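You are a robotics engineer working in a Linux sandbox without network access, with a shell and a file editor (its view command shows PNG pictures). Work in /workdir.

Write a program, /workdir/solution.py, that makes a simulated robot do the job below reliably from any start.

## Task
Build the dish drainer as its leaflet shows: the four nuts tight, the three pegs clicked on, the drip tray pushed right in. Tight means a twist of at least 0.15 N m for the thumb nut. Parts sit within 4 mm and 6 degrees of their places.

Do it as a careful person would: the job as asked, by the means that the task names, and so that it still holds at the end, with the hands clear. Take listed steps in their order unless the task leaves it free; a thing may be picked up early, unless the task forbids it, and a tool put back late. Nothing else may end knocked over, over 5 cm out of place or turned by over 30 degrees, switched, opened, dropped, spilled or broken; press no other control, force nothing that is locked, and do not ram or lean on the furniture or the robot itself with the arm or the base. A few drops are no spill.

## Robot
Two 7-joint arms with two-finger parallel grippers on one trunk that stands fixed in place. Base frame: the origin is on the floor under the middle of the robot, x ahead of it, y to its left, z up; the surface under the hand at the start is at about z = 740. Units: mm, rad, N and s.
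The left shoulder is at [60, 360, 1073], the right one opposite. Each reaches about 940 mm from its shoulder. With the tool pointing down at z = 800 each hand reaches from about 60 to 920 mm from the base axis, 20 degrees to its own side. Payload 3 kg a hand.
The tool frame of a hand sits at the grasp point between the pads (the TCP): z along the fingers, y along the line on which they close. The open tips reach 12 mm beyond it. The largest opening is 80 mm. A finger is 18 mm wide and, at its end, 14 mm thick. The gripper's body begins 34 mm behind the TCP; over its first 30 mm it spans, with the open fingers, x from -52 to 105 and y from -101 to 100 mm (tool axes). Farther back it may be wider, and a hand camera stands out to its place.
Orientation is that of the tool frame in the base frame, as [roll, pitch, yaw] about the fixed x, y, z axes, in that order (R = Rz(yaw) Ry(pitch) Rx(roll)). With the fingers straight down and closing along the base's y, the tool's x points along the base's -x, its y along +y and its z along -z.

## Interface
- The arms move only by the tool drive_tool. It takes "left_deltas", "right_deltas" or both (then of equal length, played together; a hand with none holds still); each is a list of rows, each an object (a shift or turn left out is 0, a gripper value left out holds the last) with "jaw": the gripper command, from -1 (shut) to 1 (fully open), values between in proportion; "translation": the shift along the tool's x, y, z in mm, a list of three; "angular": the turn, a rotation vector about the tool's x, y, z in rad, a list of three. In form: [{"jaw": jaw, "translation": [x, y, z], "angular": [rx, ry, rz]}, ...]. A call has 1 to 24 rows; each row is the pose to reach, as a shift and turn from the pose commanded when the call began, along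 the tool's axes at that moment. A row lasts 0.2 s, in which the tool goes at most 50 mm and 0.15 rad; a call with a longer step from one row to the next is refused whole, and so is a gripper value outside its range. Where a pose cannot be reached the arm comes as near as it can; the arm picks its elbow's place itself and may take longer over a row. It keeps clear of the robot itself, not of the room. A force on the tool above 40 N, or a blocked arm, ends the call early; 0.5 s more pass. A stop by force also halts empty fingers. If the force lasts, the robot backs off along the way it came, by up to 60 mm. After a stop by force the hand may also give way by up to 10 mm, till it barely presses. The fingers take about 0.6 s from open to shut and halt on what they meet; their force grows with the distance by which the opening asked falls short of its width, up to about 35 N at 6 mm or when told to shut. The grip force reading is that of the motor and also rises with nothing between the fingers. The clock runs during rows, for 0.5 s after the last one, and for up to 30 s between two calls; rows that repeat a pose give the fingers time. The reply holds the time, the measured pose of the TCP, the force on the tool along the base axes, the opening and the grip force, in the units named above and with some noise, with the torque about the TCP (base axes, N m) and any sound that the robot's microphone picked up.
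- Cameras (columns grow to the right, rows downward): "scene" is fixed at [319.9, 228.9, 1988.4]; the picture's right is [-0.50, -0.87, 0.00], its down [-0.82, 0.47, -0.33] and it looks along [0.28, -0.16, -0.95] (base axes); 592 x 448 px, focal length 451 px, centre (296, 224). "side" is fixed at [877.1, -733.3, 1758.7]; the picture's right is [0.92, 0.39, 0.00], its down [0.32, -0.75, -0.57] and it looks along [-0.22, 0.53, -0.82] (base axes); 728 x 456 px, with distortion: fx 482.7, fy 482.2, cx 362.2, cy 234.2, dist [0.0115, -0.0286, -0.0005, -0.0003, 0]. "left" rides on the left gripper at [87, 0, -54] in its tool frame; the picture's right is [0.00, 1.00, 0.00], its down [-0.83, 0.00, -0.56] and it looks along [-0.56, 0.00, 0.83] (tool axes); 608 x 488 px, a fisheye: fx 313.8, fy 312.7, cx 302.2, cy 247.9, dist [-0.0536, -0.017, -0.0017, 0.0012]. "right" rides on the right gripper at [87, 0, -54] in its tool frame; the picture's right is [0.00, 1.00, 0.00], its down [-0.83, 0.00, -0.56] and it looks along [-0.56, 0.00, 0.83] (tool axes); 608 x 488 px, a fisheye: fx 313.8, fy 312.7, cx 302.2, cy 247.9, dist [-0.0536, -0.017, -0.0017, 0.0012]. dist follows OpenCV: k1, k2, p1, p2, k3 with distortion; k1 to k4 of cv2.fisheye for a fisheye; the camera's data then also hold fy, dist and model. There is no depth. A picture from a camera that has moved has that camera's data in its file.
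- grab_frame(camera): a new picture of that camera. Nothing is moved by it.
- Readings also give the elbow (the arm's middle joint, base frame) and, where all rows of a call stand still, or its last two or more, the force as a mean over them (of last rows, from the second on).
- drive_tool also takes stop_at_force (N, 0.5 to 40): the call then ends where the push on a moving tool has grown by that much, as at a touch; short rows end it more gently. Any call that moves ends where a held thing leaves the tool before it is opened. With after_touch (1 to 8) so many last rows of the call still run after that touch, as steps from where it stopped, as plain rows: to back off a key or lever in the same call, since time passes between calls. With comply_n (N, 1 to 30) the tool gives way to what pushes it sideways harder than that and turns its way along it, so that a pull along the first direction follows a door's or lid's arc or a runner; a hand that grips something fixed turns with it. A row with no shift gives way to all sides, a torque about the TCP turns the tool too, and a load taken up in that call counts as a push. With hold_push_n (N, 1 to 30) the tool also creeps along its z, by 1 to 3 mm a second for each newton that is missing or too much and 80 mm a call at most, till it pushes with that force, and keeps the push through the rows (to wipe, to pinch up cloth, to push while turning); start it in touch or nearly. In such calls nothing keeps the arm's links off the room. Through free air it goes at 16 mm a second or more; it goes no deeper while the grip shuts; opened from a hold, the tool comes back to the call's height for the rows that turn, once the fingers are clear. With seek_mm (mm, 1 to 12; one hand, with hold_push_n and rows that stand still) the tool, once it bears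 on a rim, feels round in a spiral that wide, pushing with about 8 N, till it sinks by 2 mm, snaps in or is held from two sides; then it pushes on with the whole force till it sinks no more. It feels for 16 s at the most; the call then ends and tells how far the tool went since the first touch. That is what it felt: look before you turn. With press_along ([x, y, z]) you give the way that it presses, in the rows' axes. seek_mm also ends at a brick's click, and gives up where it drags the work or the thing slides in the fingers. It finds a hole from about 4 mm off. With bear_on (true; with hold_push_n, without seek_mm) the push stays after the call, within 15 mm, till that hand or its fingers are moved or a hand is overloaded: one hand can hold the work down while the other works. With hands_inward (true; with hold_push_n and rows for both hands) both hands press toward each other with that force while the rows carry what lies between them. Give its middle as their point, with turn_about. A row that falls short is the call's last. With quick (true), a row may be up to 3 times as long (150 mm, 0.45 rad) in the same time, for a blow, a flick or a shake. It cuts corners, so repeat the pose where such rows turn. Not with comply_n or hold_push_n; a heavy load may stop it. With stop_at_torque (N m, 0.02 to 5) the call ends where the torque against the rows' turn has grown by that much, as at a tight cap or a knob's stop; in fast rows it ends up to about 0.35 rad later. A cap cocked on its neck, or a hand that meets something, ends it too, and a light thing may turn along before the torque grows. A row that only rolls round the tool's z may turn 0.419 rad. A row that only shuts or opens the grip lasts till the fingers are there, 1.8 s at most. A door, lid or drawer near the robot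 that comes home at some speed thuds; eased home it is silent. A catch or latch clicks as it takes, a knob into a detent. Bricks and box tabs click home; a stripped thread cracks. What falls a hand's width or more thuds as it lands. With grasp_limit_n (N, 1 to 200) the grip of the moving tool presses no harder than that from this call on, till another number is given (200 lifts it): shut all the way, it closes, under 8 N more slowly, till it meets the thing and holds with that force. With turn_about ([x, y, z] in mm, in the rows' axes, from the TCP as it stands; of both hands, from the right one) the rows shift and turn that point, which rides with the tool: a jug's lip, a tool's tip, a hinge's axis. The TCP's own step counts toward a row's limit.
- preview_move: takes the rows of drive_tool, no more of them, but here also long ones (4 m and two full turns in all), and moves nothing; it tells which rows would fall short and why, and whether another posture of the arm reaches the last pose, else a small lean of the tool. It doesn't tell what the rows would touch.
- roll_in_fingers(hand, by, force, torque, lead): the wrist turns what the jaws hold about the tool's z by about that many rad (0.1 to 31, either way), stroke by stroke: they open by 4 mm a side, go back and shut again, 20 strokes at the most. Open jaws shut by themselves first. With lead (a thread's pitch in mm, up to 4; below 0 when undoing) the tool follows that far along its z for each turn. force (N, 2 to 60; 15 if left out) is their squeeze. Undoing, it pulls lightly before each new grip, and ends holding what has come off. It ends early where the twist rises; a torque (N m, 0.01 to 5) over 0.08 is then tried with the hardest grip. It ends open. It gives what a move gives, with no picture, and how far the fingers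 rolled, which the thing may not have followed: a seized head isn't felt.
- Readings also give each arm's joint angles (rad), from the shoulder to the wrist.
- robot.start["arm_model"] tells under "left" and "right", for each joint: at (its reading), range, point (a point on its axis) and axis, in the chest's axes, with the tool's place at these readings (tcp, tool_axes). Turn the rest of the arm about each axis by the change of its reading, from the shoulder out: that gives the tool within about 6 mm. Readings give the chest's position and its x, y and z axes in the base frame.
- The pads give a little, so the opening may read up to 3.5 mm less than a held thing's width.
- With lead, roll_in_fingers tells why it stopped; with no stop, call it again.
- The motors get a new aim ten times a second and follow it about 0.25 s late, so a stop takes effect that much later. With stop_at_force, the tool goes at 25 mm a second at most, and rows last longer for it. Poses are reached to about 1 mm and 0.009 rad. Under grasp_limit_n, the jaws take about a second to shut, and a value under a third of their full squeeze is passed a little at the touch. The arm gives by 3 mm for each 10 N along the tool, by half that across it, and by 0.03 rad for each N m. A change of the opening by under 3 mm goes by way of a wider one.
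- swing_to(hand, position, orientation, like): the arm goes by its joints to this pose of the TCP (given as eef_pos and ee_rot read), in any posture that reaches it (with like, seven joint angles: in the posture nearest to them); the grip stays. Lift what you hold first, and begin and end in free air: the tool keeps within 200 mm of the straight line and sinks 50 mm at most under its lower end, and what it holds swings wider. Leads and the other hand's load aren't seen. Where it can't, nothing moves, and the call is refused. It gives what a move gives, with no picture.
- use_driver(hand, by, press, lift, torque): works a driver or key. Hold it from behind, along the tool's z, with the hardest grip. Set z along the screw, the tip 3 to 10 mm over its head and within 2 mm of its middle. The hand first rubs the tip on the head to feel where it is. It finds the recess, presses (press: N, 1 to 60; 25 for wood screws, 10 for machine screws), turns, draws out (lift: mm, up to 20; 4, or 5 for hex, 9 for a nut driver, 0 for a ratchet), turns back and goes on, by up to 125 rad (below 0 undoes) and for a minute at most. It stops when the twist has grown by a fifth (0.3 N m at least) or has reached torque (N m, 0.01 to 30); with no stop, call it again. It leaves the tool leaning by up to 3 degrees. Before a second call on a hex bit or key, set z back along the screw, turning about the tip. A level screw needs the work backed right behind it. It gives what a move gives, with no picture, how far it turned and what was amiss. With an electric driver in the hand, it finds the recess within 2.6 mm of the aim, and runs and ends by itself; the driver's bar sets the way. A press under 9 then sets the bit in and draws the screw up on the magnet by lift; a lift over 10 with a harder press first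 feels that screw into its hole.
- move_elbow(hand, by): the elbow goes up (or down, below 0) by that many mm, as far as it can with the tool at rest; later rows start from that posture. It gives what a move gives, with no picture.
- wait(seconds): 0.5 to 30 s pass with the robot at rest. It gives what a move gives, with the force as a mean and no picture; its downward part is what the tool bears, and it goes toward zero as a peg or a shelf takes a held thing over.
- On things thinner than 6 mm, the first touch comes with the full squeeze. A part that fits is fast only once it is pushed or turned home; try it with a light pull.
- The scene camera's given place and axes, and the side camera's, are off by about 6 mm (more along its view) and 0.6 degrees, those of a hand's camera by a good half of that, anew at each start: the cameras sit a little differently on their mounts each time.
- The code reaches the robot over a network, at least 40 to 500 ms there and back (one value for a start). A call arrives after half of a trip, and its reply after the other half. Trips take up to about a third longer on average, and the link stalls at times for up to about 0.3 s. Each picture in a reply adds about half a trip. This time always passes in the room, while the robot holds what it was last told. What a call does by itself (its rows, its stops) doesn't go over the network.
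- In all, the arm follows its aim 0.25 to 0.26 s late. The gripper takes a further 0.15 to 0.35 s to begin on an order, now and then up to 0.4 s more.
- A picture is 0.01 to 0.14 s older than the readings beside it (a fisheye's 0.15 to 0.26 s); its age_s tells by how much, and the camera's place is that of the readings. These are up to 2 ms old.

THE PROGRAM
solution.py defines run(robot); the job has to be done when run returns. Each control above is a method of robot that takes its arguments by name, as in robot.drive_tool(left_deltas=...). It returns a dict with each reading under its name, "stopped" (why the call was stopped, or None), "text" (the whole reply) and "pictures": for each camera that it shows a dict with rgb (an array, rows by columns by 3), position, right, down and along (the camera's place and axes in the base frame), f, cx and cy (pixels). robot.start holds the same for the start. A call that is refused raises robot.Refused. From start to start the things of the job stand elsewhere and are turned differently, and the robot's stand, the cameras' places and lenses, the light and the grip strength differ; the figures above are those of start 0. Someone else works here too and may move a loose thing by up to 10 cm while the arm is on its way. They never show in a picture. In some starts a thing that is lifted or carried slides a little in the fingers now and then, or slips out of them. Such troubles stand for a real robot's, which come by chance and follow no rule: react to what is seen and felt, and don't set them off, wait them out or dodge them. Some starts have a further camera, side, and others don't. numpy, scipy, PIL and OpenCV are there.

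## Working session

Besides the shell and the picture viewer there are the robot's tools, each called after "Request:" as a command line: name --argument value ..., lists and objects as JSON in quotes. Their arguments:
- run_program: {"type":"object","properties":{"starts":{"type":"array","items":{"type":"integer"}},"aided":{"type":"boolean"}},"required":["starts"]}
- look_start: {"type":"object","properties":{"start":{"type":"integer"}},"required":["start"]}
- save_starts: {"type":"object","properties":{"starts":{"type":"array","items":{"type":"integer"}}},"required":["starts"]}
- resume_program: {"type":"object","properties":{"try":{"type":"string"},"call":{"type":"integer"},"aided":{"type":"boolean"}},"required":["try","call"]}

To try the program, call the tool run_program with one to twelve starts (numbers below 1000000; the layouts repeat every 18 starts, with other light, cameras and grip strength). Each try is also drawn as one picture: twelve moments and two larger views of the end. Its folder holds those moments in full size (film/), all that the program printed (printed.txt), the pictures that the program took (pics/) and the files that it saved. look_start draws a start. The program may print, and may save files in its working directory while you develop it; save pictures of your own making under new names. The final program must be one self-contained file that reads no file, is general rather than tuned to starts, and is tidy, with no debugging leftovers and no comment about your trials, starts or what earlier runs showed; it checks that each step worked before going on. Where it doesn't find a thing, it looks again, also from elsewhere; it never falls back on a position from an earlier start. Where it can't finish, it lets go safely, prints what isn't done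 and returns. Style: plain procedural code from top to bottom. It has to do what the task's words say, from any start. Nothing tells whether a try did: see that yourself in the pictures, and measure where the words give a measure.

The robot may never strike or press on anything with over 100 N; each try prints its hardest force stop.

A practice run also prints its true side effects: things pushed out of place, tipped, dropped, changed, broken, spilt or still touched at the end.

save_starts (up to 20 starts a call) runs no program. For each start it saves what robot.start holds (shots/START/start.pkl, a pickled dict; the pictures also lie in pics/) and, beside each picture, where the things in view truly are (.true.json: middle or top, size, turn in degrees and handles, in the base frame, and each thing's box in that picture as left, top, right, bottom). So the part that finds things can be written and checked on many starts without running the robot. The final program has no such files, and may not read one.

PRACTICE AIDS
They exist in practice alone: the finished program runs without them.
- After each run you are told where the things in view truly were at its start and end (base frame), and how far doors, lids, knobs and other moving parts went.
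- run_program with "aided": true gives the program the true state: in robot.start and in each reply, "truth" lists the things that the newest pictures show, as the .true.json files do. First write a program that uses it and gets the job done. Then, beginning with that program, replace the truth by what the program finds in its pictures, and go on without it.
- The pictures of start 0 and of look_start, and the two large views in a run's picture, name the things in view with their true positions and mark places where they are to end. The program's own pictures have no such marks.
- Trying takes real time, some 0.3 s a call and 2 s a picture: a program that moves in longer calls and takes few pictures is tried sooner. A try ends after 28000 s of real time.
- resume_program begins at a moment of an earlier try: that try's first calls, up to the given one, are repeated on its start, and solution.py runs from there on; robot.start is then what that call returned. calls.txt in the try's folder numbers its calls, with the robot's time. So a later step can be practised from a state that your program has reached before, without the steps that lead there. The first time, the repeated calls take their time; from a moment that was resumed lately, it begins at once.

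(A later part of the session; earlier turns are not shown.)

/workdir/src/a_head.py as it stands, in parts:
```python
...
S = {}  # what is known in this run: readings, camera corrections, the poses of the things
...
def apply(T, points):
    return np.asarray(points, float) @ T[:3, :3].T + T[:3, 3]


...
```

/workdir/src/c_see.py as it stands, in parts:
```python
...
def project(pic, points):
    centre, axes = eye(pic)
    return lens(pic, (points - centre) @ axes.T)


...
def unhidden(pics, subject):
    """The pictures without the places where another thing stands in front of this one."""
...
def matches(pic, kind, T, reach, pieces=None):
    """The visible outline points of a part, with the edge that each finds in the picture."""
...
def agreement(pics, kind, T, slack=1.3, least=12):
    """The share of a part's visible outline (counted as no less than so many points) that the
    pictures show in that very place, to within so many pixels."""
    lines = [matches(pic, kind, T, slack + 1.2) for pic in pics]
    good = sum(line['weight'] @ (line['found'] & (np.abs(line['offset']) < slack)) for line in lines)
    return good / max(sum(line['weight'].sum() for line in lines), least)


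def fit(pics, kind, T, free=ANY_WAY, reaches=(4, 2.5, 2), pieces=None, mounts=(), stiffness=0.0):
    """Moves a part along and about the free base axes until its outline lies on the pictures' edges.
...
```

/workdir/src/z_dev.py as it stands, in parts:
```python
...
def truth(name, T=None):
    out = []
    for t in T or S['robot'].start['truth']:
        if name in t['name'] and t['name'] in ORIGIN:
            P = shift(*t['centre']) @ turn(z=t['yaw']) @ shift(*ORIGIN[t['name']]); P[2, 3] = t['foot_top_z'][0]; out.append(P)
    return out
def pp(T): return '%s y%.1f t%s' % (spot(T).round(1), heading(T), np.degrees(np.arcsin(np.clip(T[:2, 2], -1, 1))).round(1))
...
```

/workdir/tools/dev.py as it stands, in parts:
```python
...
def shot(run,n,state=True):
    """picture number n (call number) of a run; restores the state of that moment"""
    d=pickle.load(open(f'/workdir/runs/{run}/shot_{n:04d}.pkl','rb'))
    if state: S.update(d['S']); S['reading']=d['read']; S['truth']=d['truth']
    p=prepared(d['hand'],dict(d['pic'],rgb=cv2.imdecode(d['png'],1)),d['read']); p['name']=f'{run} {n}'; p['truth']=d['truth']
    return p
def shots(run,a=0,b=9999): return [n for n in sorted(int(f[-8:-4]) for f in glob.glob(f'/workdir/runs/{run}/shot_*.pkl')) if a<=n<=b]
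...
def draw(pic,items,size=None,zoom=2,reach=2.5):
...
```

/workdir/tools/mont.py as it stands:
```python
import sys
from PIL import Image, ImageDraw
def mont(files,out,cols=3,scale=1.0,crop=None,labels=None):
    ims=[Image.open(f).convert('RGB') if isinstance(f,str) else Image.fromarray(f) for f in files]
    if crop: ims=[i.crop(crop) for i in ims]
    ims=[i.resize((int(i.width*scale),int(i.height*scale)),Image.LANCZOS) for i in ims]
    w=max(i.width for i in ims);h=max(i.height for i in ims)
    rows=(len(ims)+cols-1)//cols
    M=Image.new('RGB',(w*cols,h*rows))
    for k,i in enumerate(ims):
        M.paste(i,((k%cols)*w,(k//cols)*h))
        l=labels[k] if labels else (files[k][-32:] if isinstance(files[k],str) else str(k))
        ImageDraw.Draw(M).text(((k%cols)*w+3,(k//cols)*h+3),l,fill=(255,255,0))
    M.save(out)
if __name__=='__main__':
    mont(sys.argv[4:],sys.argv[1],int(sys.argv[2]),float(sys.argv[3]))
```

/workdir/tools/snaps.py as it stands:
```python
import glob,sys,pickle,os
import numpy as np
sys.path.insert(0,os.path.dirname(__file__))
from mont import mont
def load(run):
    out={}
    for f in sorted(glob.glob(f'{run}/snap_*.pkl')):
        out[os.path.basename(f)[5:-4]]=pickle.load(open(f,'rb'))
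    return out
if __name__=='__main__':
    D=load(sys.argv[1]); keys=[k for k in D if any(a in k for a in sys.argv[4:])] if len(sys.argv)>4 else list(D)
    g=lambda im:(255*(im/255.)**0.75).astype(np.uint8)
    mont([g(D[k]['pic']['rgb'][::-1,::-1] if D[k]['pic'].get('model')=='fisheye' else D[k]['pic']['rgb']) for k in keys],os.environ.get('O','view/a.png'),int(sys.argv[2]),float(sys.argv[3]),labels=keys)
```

```bash
cd /workdir && cat > /tmp/a.py <<'E'
import sys; sys.path.insert(0,'tools')
from dev import *
tiles=[]
for run,n,kind in (('023_start1',88,'tray'),('023_start1',90,'frame'),('023_start1',92,'frame'),('023_start1',203,'tray'),('023_start3',173,'post'),('023_start3',175,'post')):
    n=shots(run,0,n)[-1]; p=shot(run,n)
    L_=[t for t in S['things'] if t['kind']==kind]
    its=[(kind,t['pose']) for t in L_]
    q=unhidden([p],L_[0])[0] if kind!='post' else p
    print(run,n,[round(agreement([q],kind,t['pose']),2) for t in L_],[round(matches(q,kind,t['pose'],2.5)['weight'].sum()) for t in L_])
    tiles.append(cv2.resize(draw(q,its,zoom=3),None,fx=.4,fy=.4,interpolation=cv2.INTER_AREA))
cv2.imwrite('view/a.png',np.vstack([np.hstack(tiles[k:k+2]) for k in (0,2,4)])[...,::-1])
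E
export OMP_NUM_THREADS=1; python3 /tmp/a.py; cut -c1-150 runs/023_start8/printed.txt | head -100 | grep -v "drainer \[\|regard same" | tail -n 62
```

```text
023_start1 88 [np.float64(0.26)] [191]
023_start1 90 [np.float64(0.98)] [645]
023_start1 92 [np.float64(0.99)] [1314]
023_start1 203 [np.float64(0.3)] [203]
023_start3 173 [np.float64(0.78), np.float64(0.84), np.float64(0.66), np.float64(0.79)] [127, 12, 131, 77]
023_start3 175 [np.float64(0.48), np.float64(0.48), np.float64(0.45), np.float64(0.49)] [129, 71, 129, 97]
 244.2 #78  located tray [495.4 439.  749.5] y-97.0 t[0.3 0. ] 0.85 ERR [ 0.6 -0.1  1.5] y0 tilt 0
 259.6 #86  closed left tray cost 0.5 pitch 0 w 2.7 path 0
 262.5 #88  regard [ 0.7  2.1 -8.5] y-0.1 t[-2.9  1.8] 0.93 ERR [ 2.6 -0.6 -1.7] y-0 tilt 2
 272.6 #92  regard [ 0.4 -0.1  3.8] y-0.0 t[-0.1 -2.4] 0.96 ERR [ 1.8 -0.2  2.5] y0 tilt 2
 272.6 #92  drainer NOT SEEN 1
 272.6 #92  LOCATE DRAINER
 291.9 #99  regard [-0.3 -0.3 -0.8] y0.1 t[-0.   0.4] 0.91 ERR [ 1.6 -0.5  2.4] y-0 tilt 1
 291.9 #99  drainer NOT SEEN 1
 316.7 #111  on seat tray [  -0.6 -131.6    0. ] y0.5 t[0. 0.] ERR [1.7 0.1 0.4] y0 tilt 0
 331.6 #116  pushed False left [   0.  -108.7    0. ] y0.0 t[0. 0.]
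 341.1 #120  on seat tray [  -0.6 -101.4    0. ] y-0.1 t[0. 0.] ERR [ 3.  -0.4  0.4] y-0 tilt 0
 360.0 #126  pushed False left [  0.  -21.3   0. ] y-0.0 t[0. 0.]
 369.7 #130  on seat tray [ -1.3 -15.6   0. ] y1.1 t[0. 0.] ERR [2.3 1.2 0.4] y1 tilt 0
 388.6 #137  pushed True left [0.  0.5 0. ] y-0.0 t[0. 0.]
 388.6 #137  == mount cup
 401.3 #142  located cup [ 792.7 -129.3  740.6] y54.7 t[-0.5 -1.2] 0.91 ERR [0.3 0.7 0.6] y-0 tilt 0
 420.6 #148  closed right cup cost 0.4 pitch 0 w 56.7 path 0
 424.8 #150  regard [-2.1 -0.3 -0.9] y0.1 t[ 1.  -0.2] 0.87 ERR [ 0.1 -0.7  0.1] y-0 tilt 0
 428.7 #152  regard [-1.4 -0.   0.7] y-0.1 t[ 0.8 -0.3] 0.86 ERR [ 1.1 -0.8  0.1] y-0 tilt 0
 441.5 #158  lowered [-0.4 -0.3  1.4] y0.1 t[-0.2  0. ] [ 0.8 -0.3 -0.2] True
 452.0 #164  on seat cup [-0.4 -0.1  0.9] y-179.9 t[0. 0.] ERR [0.1 0.  0.8] y-0 tilt 0
 452.0 #164  == mount post
 461.9 #168  located post [ 740.  -384.9  748.4] y-1.2 t[-0.3 -0.1] 0.67 ERR [ 0.5 -0.   0.9] y-1 tilt 0
 476.1 #174  closed right post cost 1.3 pitch 0 w 11.9 path 3
 479.9 #176  regard [-2.9  0.8 -1.2] y-2.0 t[ 2.4 -0.3] 0.69 ERR [-0.3  0.2 -0.4] y-2 tilt 0
 484.2 #178  regard [ 3.9 -0.5  0.7] y1.9 t[-2.4  0.1] 0.93 ERR [-0.3  1.3  0.2] y-0 tilt 2
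 495.1 #183  lowered [-0.1 -0.2 -0.7] y0.0 t[-0.1 -0.2] [-0.9 -0.7 -0.1] True
 506.6 #189  on seat post [ 0.4 -0.2 -0.7] y-178.4 t[0. 0.] ERR [ 0.2 -0.2  0.2] y1 tilt 0
 506.6 #189  == mount post
 515.8 #193  located post [ 739.7 -295.2  748.4] y-0.8 t[-0.3  0.2] 0.63 ERR [0.3 0.2 0.9] y-1 tilt 0
 528.3 #199  closed right post cost 0.1 pitch 0 w 11.7 path 1
 549.4 #209  lowered [ 0.3 -0.4  0.1] y0.0 t[0.1 0.4] [ 0.8 -0.5  0.7] True
 560.6 #215  on seat post [ 0.2 -0.  -0.7] y178.1 t[0. 0.] ERR [-0.4 -0.1  0.2] y-2 tilt 0
 560.6 #215  == mount post
 569.7 #219  located post [ 819.1 -384.   748.4] y-2.8 t[ 0.1 -0.2] 0.61 ERR [0.3 0.8 0.9] y-3 tilt 0
 582.7 #225  closed right post cost 1.1 pitch 0 w 11.8 path 1
 602.5 #233  lowered [-0.4 -0.1  0.3] y0.2 t[ 0.1 -0.2] [0.1 0.1 0.2] True
 613.9 #240  on seat post [ 0.5 -0.3  0.3] y90.4 t[0. 0.] ERR [ 0.4 -0.3  1.1] y0 tilt 0
 613.9 #240  == mount post
 623.9 #244  located post [ 819.2 -294.5  748.4] y0.3 t[-0. -0.] 0.63 ERR [0.2 0.4 0.9] y0 tilt 0
 638.7 #252  closed right post cost 0.4 pitch 0 w 11.5 path 0
 650.5 #257  regard [ 1.4  0.6 -1.7] y-2.9 t[ 0.9 -0.1] 0.93 ERR [-2.7  0.  -1.2] y-3 tilt 0
 662.6 #265  lowered [ 1.3  0.3 36.3] y-0.2 t[-0.2  0.1] [-0.3  0.6 -0.9] True
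 670.6 #266  ! drive_tool stopped in row 2 (right hand): it sank and bears again, or is held from two sides; the commanded pose is now the measured on
 682.3 #272  on seat post [ 0.   0.4 -0.3] y-100.4 t[0. 0.] ERR [ 0.1 -0.3 -0.4] y-10 tilt 0
 682.3 #272  == mount basket
 694.9 #277  located basket [767.4 365.3 748.6] y-90.0 t[ 0.1 -0.1] 1.00 ERR [-0.1  0.3  1. ] y-0 tilt 0
 713.5 #286  closed left basket cost 0.3 pitch 8 w 2.7 path 0
 716.4 #288  regard [ 1.   0.1 -1. ] y0.0 t[0.  0.4] 0.96 ERR [-0.1 -0.7  0.8] y-0 tilt 1
 723.7 #290  ! drive_tool  ['heard: thud, thud, thud, thud'] [483.9 -34.8 935.7] [ 2.5  6.8 -6.6]
 723.7 #291  regard [-0.9 -1.5 -5.2] y0.6 t[-0.2  3.5] 0.96 ERR [-0.5 -1.3  0.6] y0 tilt 4
 723.7 #291  drainer NOT SEEN 1
 723.7 #291  LOCATE DRAINER
 734.0 #295  drainer NOT SEEN 2
 734.0 #295  FIND AGAIN frame
 785.4 #311  ! drive_tool  ['heard: thud'] [324.9 -83.4 936.9] [-1.8 -5.7 32.2]
 824.7 #326  ! drive_tool  ['heard: thud'] [ 469.2  401.  1005.9] [ 0.6 -0.2 -0.5]
 890.4 #343  ! drive_tool  ['left hand out of reach, approached as far as the arm can: row 17 (row 17: the arm would meet the other arm; short by 24.0
Setback: the left hand did not get to its place (None).
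 890.4 #343  RECOVER
 895.7 #344    ! drive_tool  ['left hand out of reach, approached as far as the arm can: row 1 (row 1: the arm would meet the other arm; short by 6.0 
Setback: a move was refused: row 1 steps farther than a row can; nothing moved.
```

View /workdir/view/a.png

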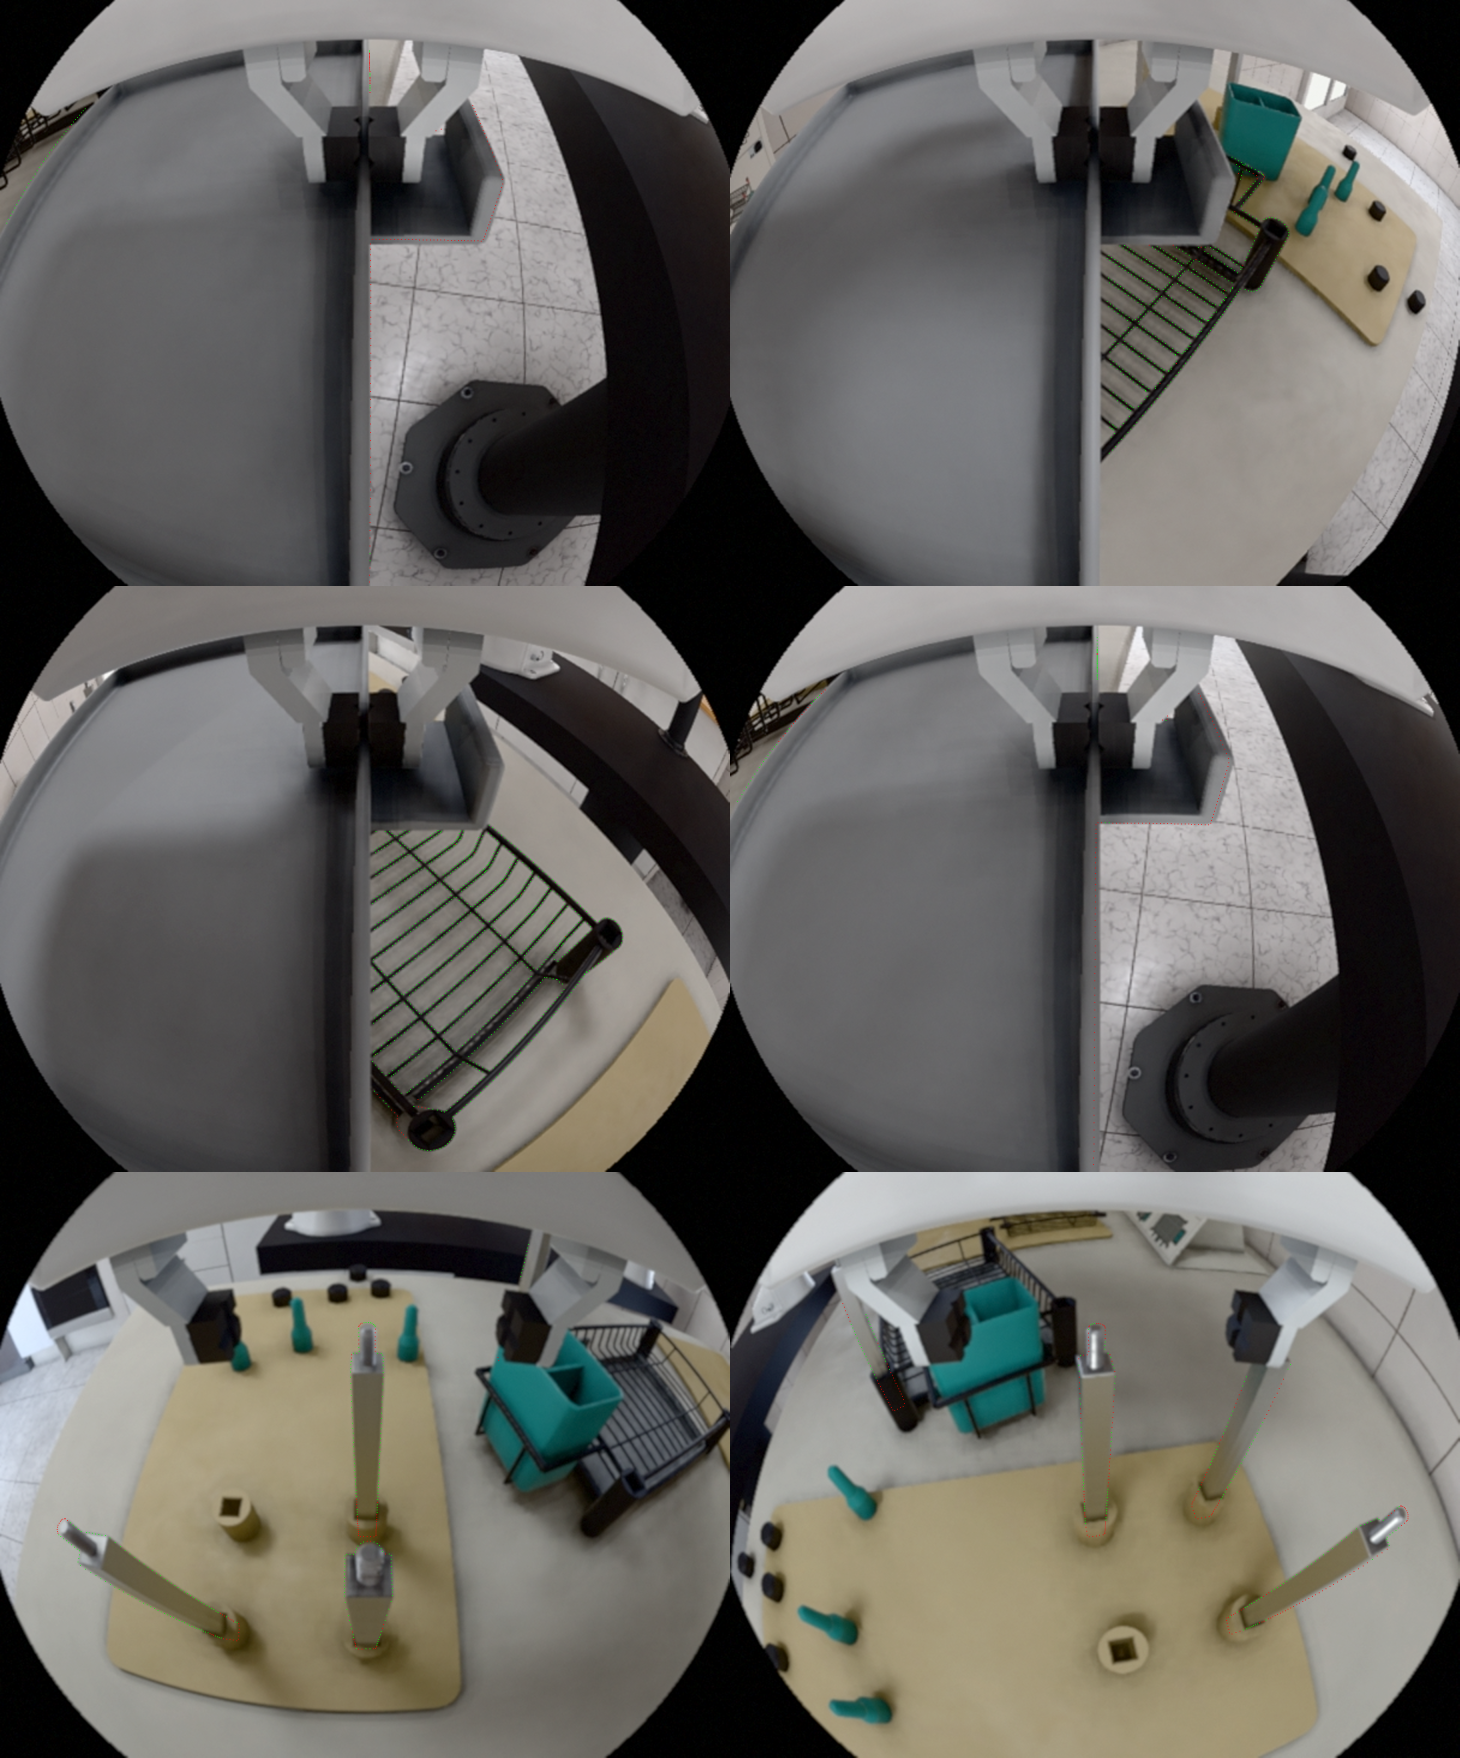

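```bash
cd /workdir && grep push_tray runs/023_start8/calls.log runs/023_start3/calls.log | grep -v travel | cut -d: -f2- | sed 's/drive move<push_tray<fit_tray//; s/the force on the tool changed by as much as was asked; the commanded//' | cut -c1-260; cat > /tmp/a.py <<'E'
import sys; sys.path.insert(0,'tools')
from dev import *
tiles=[]
for run,n,k in (('023_start3',173,0),('023_start3',175,0),('023_start12',129,1),('023_start12',131,1),('023_start8',166,0),('023_start8',168,0)):
    n=shots(run,0,n)[-1]; p=shot(run,n)
    P=min(truth('post',p['truth']),key=lambda T:np.linalg.norm(project(p,apply(T,[0,0,83]))-[302,248]))
    T=fit([p],'post',P,(0,1),(4,2,2))
    im=draw(p,[('post',T)],zoom=6); c=project(p,apply(T,[0,0,150])); c=(np.array([608,488])-c)*6
    x,y=int(c[0])-220,int(c[1])-250; tiles.append(im[y:y+520,x:x+440]); print(pp(P),pp(T))
cv2.imwrite('view/a.png',np.vstack([np.hstack(tiles[k:k+3]) for k in (0,3)])[...,::-1])
E
export OMP_NUM_THREADS=1; python3 /tmp/a.py
```

```text
 327.0 #114  drive_tool l 9 [-0.  0. 50.] {'stop_at_force': 4}  [302.2 -13.5 763.5] F [-0.3 -0.5 -0.1] M [-0.01, -0.02, -0.03] w 16.2 q [ 0.56  0.45  0.36  2.46 -1.44  0.4  -0.88] e [ 221.  225. 1327.]
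 329.6 #115  drive_tool l 24 [104.8  -0.   34. ] {'stop_at_force': 4} STOP stopped in row 10 (left hand): the force on the tool changed by as much as was asked; the  [333.6 -12.3 763.7] F [ 0.1  0.5 -0.1] M [-0.02, -0.05, -0.01] w 16.2 q [ 0.52  0.47  0.34  2.
 331.6 #116  drive_tool l 7 [ -5.1   0.6 -50.9] {}  [313.4 -14.3 810.6] F [ 0.6  0.3 -0.4] M [0.0, 0.0, 0.02] w 16.2 q [ 0.5   0.31  0.42  2.52 -1.25  0.39 -1.08] e [ 192.  249. 1351.]
 353.0 #124  drive_tool l 9 [ 0.  0. 50.] {'stop_at_force': 4}  [333.3 -15.9 763. ] F [-0.7  0.2 -0.8] M [0.0, -0.01, 0.0] w 15.0 q [ 0.59  0.47  0.27  2.41 -1.42  0.36 -0.95] e [ 225.  222. 1321.]
 358.0 #125  drive_tool l 24 [98.3 -0.  31.9] {'stop_at_force': 4} STOP stopped in row 22 (left hand): the force on the tool changed by as much as was asked; the  [420.9 -15.7 761.9] F [-0.8  0.1 -0.5] M [-0.01, 0.0, -0.02] w 15.0 q [ 0.49  0.55  0.25  2.26 -1
 360.0 #126  drive_tool l 7 [ -4.1  -1.5 -52.6] {}  [401.2 -14.1 811.4] F [ 0.1  0.6 -0.6] M [0.03, -0.01, 0.01] w 15.0 q [ 0.44  0.39  0.34  2.38 -1.14  0.36 -1.33] e [ 223.  255. 1334.]
 381.7 #134  drive_tool l 9 [ 0.  0. 50.] {'stop_at_force': 4}  [417.7 -13.8 764. ] F [ 0.6 -0.8 -0.5] M [-0.02, -0.01, 0.03] w 16.9 q [ 0.52  0.54  0.21  2.28 -1.29  0.32 -1.21] e [ 251.  228. 1303.]
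 383.8 #135  drive_tool l 7 [16.7 -0.   5.4] {'stop_at_force': 4}  [435.4 -13.2 763.7] F [ 0.  -0.1  0. ] M [-0.01, -0.01, -0.03] w 16.9 q [ 0.5   0.56  0.21  2.24 -1.26  0.32 -1.27] e [ 258.  231. 1298.]
 386.5 #136  drive_tool l 15 [10.5 -0.   3.4] {'stop_at_force': 3} STOP stopped in row 10 (left hand): the force on the tool changed by as much as was asked; the  [442.4 -13.8 763.9] F [-0.7  0.3 -0.1] M [-0.01, -0.02, 0.02] w 16.9 q [ 0.49  0.56  0.22  2.23 -
 388.6 #137  drive_tool l 7 [ -5.3   0.  -50.7] {}  [421.5 -13.8 810.6] F [ 0.2  0.3 -0.5] M [0.01, 0.01, 0.0] w 16.9 q [ 0.45  0.41  0.3   2.34 -1.12  0.36 -1.38] e [ 228.  250. 1331.]
 292.7 #106  drive_tool l 9 [ 0.  0. 50.] {'stop_at_force': 4}  [314.8 -83.7 762.6] F [-0.1 -0.3 -0.3] M [0.0, -0.01, 0.04] w 15.6 q [ 0.75  0.54  0.29  2.25 -1.04  0.52 -0.87] e [ 213.  181. 1304.]
 297.3 #107  drive_tool l 24 [105.3  -0.   34.2] {'stop_at_force': 4} STOP stopped in row 20 (left hand): the force on the tool changed by as much as was asked; the  [395.4 -57.3 761.9] F [ 1.1  0.  -0.6] M [-0.04, -0.04, 0.01] w 15.6 q [ 0.64  0.57  0.24  2.2
 299.3 #108  drive_tool l 7 [ -5.1   0.  -51.6] {}  [376.8 -63.4 809.4] F [-0.2 -1.1  0.7] M [0.02, -0.01, 0.01] w 15.6 q [ 0.62  0.44  0.32  2.27 -0.95  0.53 -1.08] e [ 211.  218. 1325.]
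 318.5 #115  drive_tool l 9 [ 0. -0. 50.] {'stop_at_force': 4}  [392.  -58.6 761.3] F [0.4 0.8 0.2] M [-0.02, 0.05, 0.0] w 16.1 q [ 0.7   0.56  0.19  2.2  -1.03  0.46 -1.02] e [ 232.  194. 1300.]
 321.8 #116  drive_tool l 14 [49.2 -0.  16. ] {'stop_at_force': 4}  [441.8 -42.5 761.6] F [-0.6  0.5  0.4] M [0.0, -0.01, -0.01] w 16.1 q [ 0.63  0.59  0.17  2.15 -1.01  0.45 -1.12] e [ 249.  205. 1289.]
 324.5 #117  drive_tool l 15 [10.5  0.   3.4] {'stop_at_force': 3} STOP stopped in row 11 (left hand): the force on the tool changed by as much as was asked; the  [447.8 -40.5 761.2] F [-1.7 -0.5 -0.6] M [-0.02, 0.0, -0.03] w 16.1 q [ 0.62  0.6   0.17  2.14 -1
 326.5 #118  drive_tool l 7 [ -4.2  -0.1 -52.3] {}  [428.8 -46.6 810.4] F [0.1 0.8 0.1] M [-0.03, -0.04, -0.01] w 16.1 q [ 0.59  0.46  0.25  2.22 -0.9   0.51 -1.21] e [ 228.  222. 1319.]
[ 689. -295.  748.] y-90.0 t[0. 0.] [ 691.2 -294.5  748. ] y-90.0 t[0. 0.]
[ 689. -295.  748.] y-90.0 t[0. 0.] [ 689.1 -296.2  748. ] y-90.0 t[0. 0.]
[ 640. -430.  748.] y-90.0 t[0. 0.] [ 639.8 -430.4  748. ] y-90.0 t[0. 0.]
[ 640. -430.  748.] y-90.0 t[0. 0.] [ 640.5 -430.2  748. ] y-90.0 t[0. 0.]
[ 739. -385.  748.] y-90.0 t[0. 0.] [ 738.8 -385.9  748. ] y-90.0 t[0. 0.]
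[ 739. -385.  748.] y-90.0 t[0. 0.] [ 738.9 -384.9  748. ] y-90.0 t[0. 0.]
```

View /workdir/view/a.png

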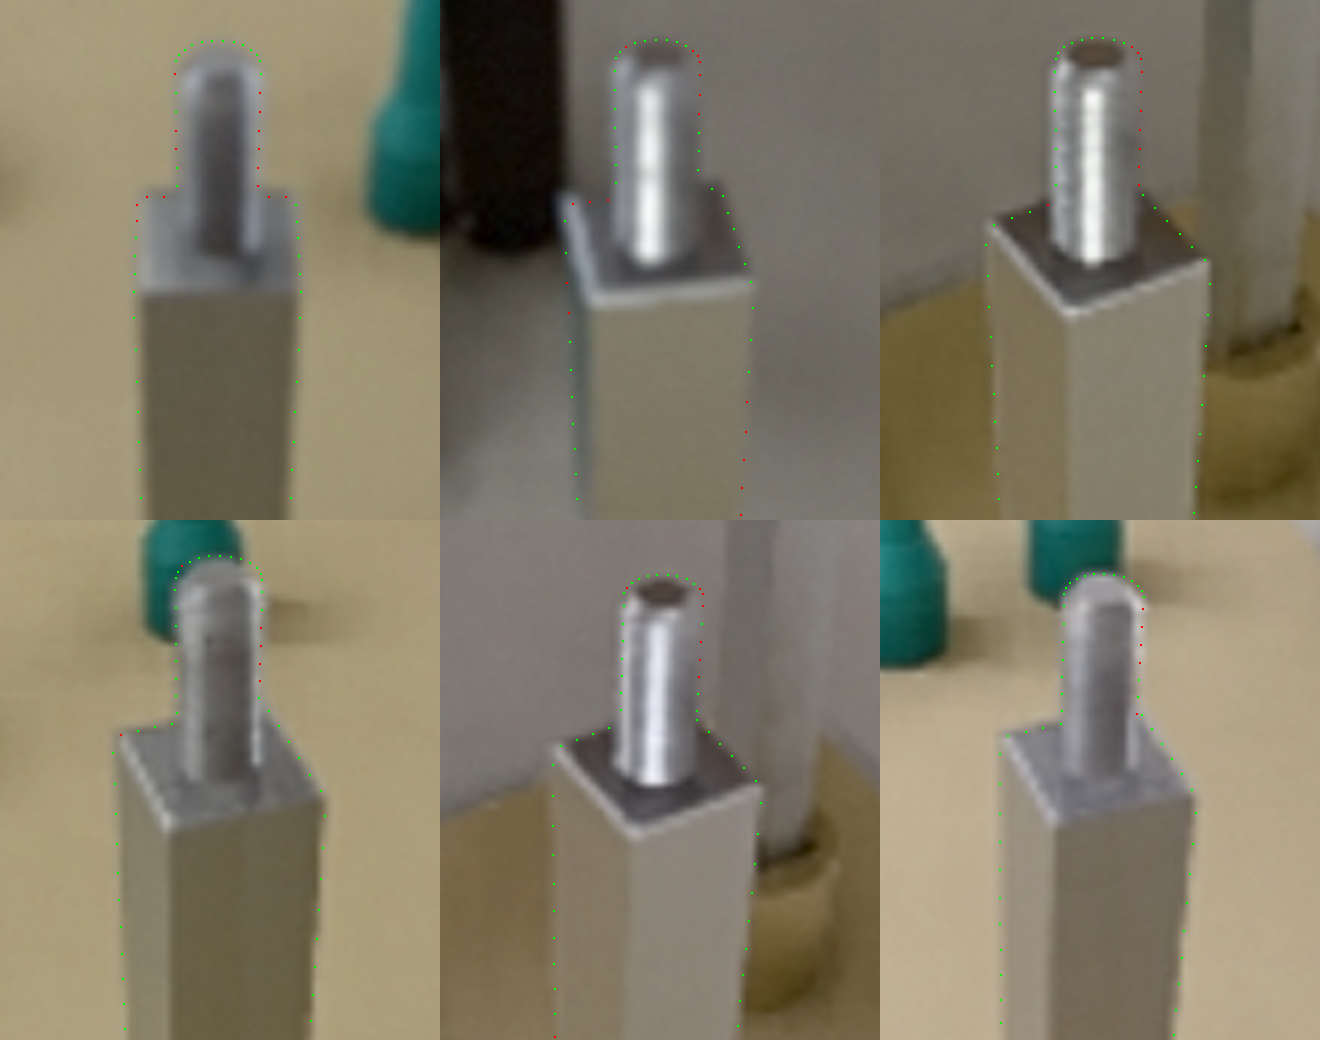

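```bash
cd /workdir; ls; wc -l src/*; cat mk.sh
```

```text
mk.sh
pics
runs
shots
solution.py
src
src_v0
start0
tools
view
   56 src/0_base0.py
  105 src/a_head.py
   93 src/b_shapes.py
  127 src/c_arm.py
  202 src/c_see.py
  209 src/d_move.py
  298 src/e_find.py
  220 src/f_handle.py
   77 src/fit.py
  332 src/g_steps.py
   80 src/z_dev.py
 1799 total
#!/bin/bash
cat src/[a-y]_*.py src/z_dev.py ${1:-/tmp/m.py} > solution.py; python3 -c "import solution"
```

```bash
cd /workdir; cat src/a_head.py src/b_shapes.py
```

```text
"""Builds the dish drainer in the order of its leaflet: frame, tray, cup, posts, basket, nuts, pegs.

Poses are 4 x 4 matrices in the base frame (mm).  Every part is found by fitting its outline to
the pictures of the hand cameras, and is looked at again before it is gripped, in the fingers, and
in its place.
"""
import cv2
import numpy as np
from scipy.spatial import ConvexHull
from scipy.spatial.distance import cdist
from scipy.spatial.transform import Rotation

SIDE = {'right': -1, 'left': 1}
STRETCHED_ELBOW = 0.7  # rad; with less bend the arm is at the end of its reach
ARM_FOOT = 110.0  # kept free round the axis of an arm's foot
BOARD = 8.0  # the thickness of the boards on which the parts are laid out
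CEILING = 1075.0  # over the table the tool stays below this, clear of anything that hangs there
PARKED = np.array([450.0, 430.0, 1075.0])  # where the idle hand waits, on its own side
CELL = 3.0  # the table's maps have cells of this size
GRID = np.stack(np.meshgrid(np.arange(180, 1080, CELL), np.arange(-750, 750, CELL), indexing='ij'), -1)

S = {}  # what is known in this run: readings, camera corrections, the poses of the things


class Trouble(Exception):
    """A step that could not be done."""


# ---------------------------------------------------------------- geometry

def unit(v):
    return np.asarray(v, float) / np.linalg.norm(v)


def shift(x=0.0, y=0.0, z=0.0):
    T = np.eye(4)
    T[:3, 3] = x, y, z
    return T


def turn(x=0.0, y=0.0, z=0.0):
    """The turn by this rotation vector, in degrees."""
    T = np.eye(4)
    T[:3, :3] = Rotation.from_rotvec([x, y, z], degrees=True).as_matrix()
    return T


def framed(origin, axes):
    T = shift(*origin)
    T[:3, :3] = np.transpose(axes)
    return T


def inv(T):
    return np.linalg.inv(T)


def apply(T, points):
    return np.asarray(points, float) @ T[:3, :3].T + T[:3, 3]


def spot(T):
    return T[:3, 3].copy()


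def placed(T, point):
    """The orientation of T at another point."""
    T = T.copy()
    T[:3, 3] = point
    return T


def raised(T, height):
    return shift(z=height) @ T


def rotvec(T):
    return Rotation.from_matrix(T[:3, :3]).as_rotvec()


def heading(T):
    return np.degrees(np.arctan2(T[1, 0] - T[0, 1], T[0, 0] + T[1, 1]))


def lean(T):
    return np.degrees(np.arccos(np.clip(T[2, 2], -1, 1)))


def wrap(angle, period=360):
    return (angle + period / 2) % period - period / 2


def apart(A, B):
    """How far two poses are from each other, in mm and degrees."""
    return np.linalg.norm(spot(A) - spot(B)), np.degrees(np.linalg.norm(rotvec(inv(A) @ B)))


def between(A, B, share):
    return placed(A @ turn(*np.degrees(rotvec(inv(A) @ B)) * share), spot(A) + (spot(B) - spot(A)) * share)


def pointing(yaw, pitch=0.0, roll=0.0):
    """A tool orientation: down, its camera behind it as seen along yaw, its tip pitched forward."""
    return turn(z=yaw) @ turn(y=-pitch) @ turn(x=roll) @ np.diag([-1.0, 1.0, -1.0, 1.0])


# ---------------------------------------------------------------- the parts, as lists of convex pieces
# The drainer's axes: x toward the cup holder, y from the front (tray handle, pegs) to the back.

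def rod(a, b, radius, end_radius=None):
    a, b = np.array(a, float), np.array(b, float)
    sides = 8 if radius < 2.8 else 24
    w = unit(b - a)
    u = unit(np.cross(w, [0, 0, 1] if abs(w[2]) < 0.9 else [0, 1, 0]))
    angle = np.arange(sides)[:, None] * 2 * np.pi / sides
    ring = (np.cos(angle) * u + np.sin(angle) * np.cross(w, u)) * 2 / (1 + np.cos(np.pi / sides))
    return np.vstack([a + radius * ring, b + (end_radius or radius) * ring])


def wire(points, radius):
    return [rod(a, b, radius) for a, b in zip(points, points[1:])]


def lathe(*profile):
    """The convex body through these (radius, height) pairs."""
    return np.vstack([rod((0, 0, z0), (0, 0, z1), r0, r1) for (r0, z0), (r1, z1) in zip(profile, profile[1:])])


def block(x0, x1, y0, y1, z0, z1):
    return np.array([[x, y, z] for x in (x0, x1) for y in (y0, y1) for z in (z0, z1)], float)


def rounded(half_x, half_y, z):
    return np.array([[sx * (half_x - 8 + 8 * np.cos(a)), sy * (half_y - 8 + 8 * np.sin(a)), z]
                     for sx in (-1, 1) for sy in (-1, 1) for a in np.linspace(0, np.pi / 2, 5)])


def wire_basket(rim):
    pieces = []
    for s in (-1, 1):
        pieces += [rod((-130, s * 85, rim), (130, s * 85, rim), 2.5), rod((s * 140, -75, rim), (s * 140, 75, rim), 2.5)]
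        pieces += wire([(-140, s * 40, rim), (-118, s * 40, rim - 28), (118, s * 40, rim - 28), (140, s * 40, rim)], 1.2)
    for x in np.linspace(-118, 118, 15):
        pieces += wire([(x, -85, rim), (x, -81.2, rim - 28), (x, -76, rim - 31), (x, 76, rim - 31),
                        (x, 81.2, rim - 28), (x, 85, rim)], 1.2)
    return pieces


def frame_pieces():
    pieces = [rod((x, y, 0), (x, y, LEG_TOP), 12) for x, y in CORNERS] + wire_basket(FRAME_RIM)
    pieces += wire([(140, -47, FRAME_RIM), (206.5, -47, FRAME_RIM), (206.5, 47, FRAME_RIM), (140, 47, FRAME_RIM)], 2.25)
    for s in (-1, 1):
        pieces += wire([(140, s * 25, FRAME_RIM), (140, s * 25, 14.5), (206.5, s * 25, 14.5), (206.5, s * 25, FRAME_RIM)], 1.8)
        pieces.append(block(s * 122.5, s * 127, -75, 75, 4, 15))
    return pieces + [block(-130, 130, 86.4, 90.8, 4, 15)]


def basket_pieces():
    pieces = [rod((x, y, BASKET_RIM - 3), (x, y, BASKET_RIM + 3), 11.6) for x, y in CORNERS] + wire_basket(BASKET_RIM)
    for x, y in PINS:
        pieces += [block(x - 7.5, x + 7.5, -112.8, -84, 30.1, TAB_TOP), rod((x, y, TAB_TOP), (x, y, PIN_TOP), 3)]
    return pieces


CORNERS = [(-140, 85), (140, 85), (-140, -85), (140, -85)]
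PINS = [(-75, -105.3), (0, -105.3), (75, -105.3)]
LEG_TOP, FRAME_RIM, SOCKET_FLOOR = 72.0, 66.2, 30.0
BASKET_RIM, TAB_TOP, PIN_TOP = 32.4, 34.2, 52.0
SHOULDER, STUD_TOP = 150.0, 167.0
TRAY_HANDLE = (0, -116.8, 14)  # a point on its front face

SHAPES = {
    'frame': frame_pieces(),
    'basket': basket_pieces(),
    'tray': [np.vstack([rounded(121, 85, 15), rounded(121, 85, 0)]), block(-25, 25, -116.8, -110.8, 0, 23),
             block(-25, 25, -111, -80, 0, 3)],
    'cup': [np.vstack([rounded(28.1, 42, 99.5), rounded(26, 40, 3.5)])],
    'post': [block(-6, 6, -6, 6, 0, SHOULDER), rod((0, 0, SHOULDER), (0, 0, STUD_TOP), 2.9)],
    'peg': [lathe((10.7, 0), (10.7, 20), (6.7, 30.3)), lathe((6.7, 30.3), (6, 57), (3.4, 61.7))],
    'nut': [lathe((12.8, 0), (12.8, 15.2), (10, 18.8))],
    'holder': [lathe((12, 0), (12, 30))],
}
MIDDLE = {kind: np.array([0, 0, np.vstack(pieces)[:, 2].max() / 2]) for kind, pieces in SHAPES.items()}
NUMBER = {'frame': 1, 'basket': 1, 'tray': 1, 'cup': 1, 'post': 4, 'peg': 3, 'nut': 4}
SYMMETRY = {'frame': 1, 'basket': 1, 'tray': 1, 'cup': 2, 'post': 4, 'peg': 24, 'nut': 24}

# Where the parts belong: nuts and pegs in the basket's axes, the others in the frame's.
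SEATS = {
    'tray': [shift()],
    'cup': [shift(173.3, 0, 16.5)],
    'post': [shift(x, y, SOCKET_FLOOR) for x, y in CORNERS],
    'basket': [shift(z=SOCKET_FLOOR + SHOULDER - BASKET_RIM + 2.5)],
    'nut': [shift(x, y, BASKET_RIM + 3.5) for x, y in CORNERS],
    'peg': [shift(x, y, TAB_TOP + 1) for x, y in PINS],
}
# How far above its seat a part first meets what guides it, and how far it may stay there once it is guided.
ENTRY = {'frame': 40, 'tray': 5, 'cup': 52, 'post': 42, 'basket': 17, 'nut': 11, 'peg': 17}
GUIDED = {'cup': 20, 'post': 20, 'basket': 3, 'nut': 8.5, 'peg': 14}
```

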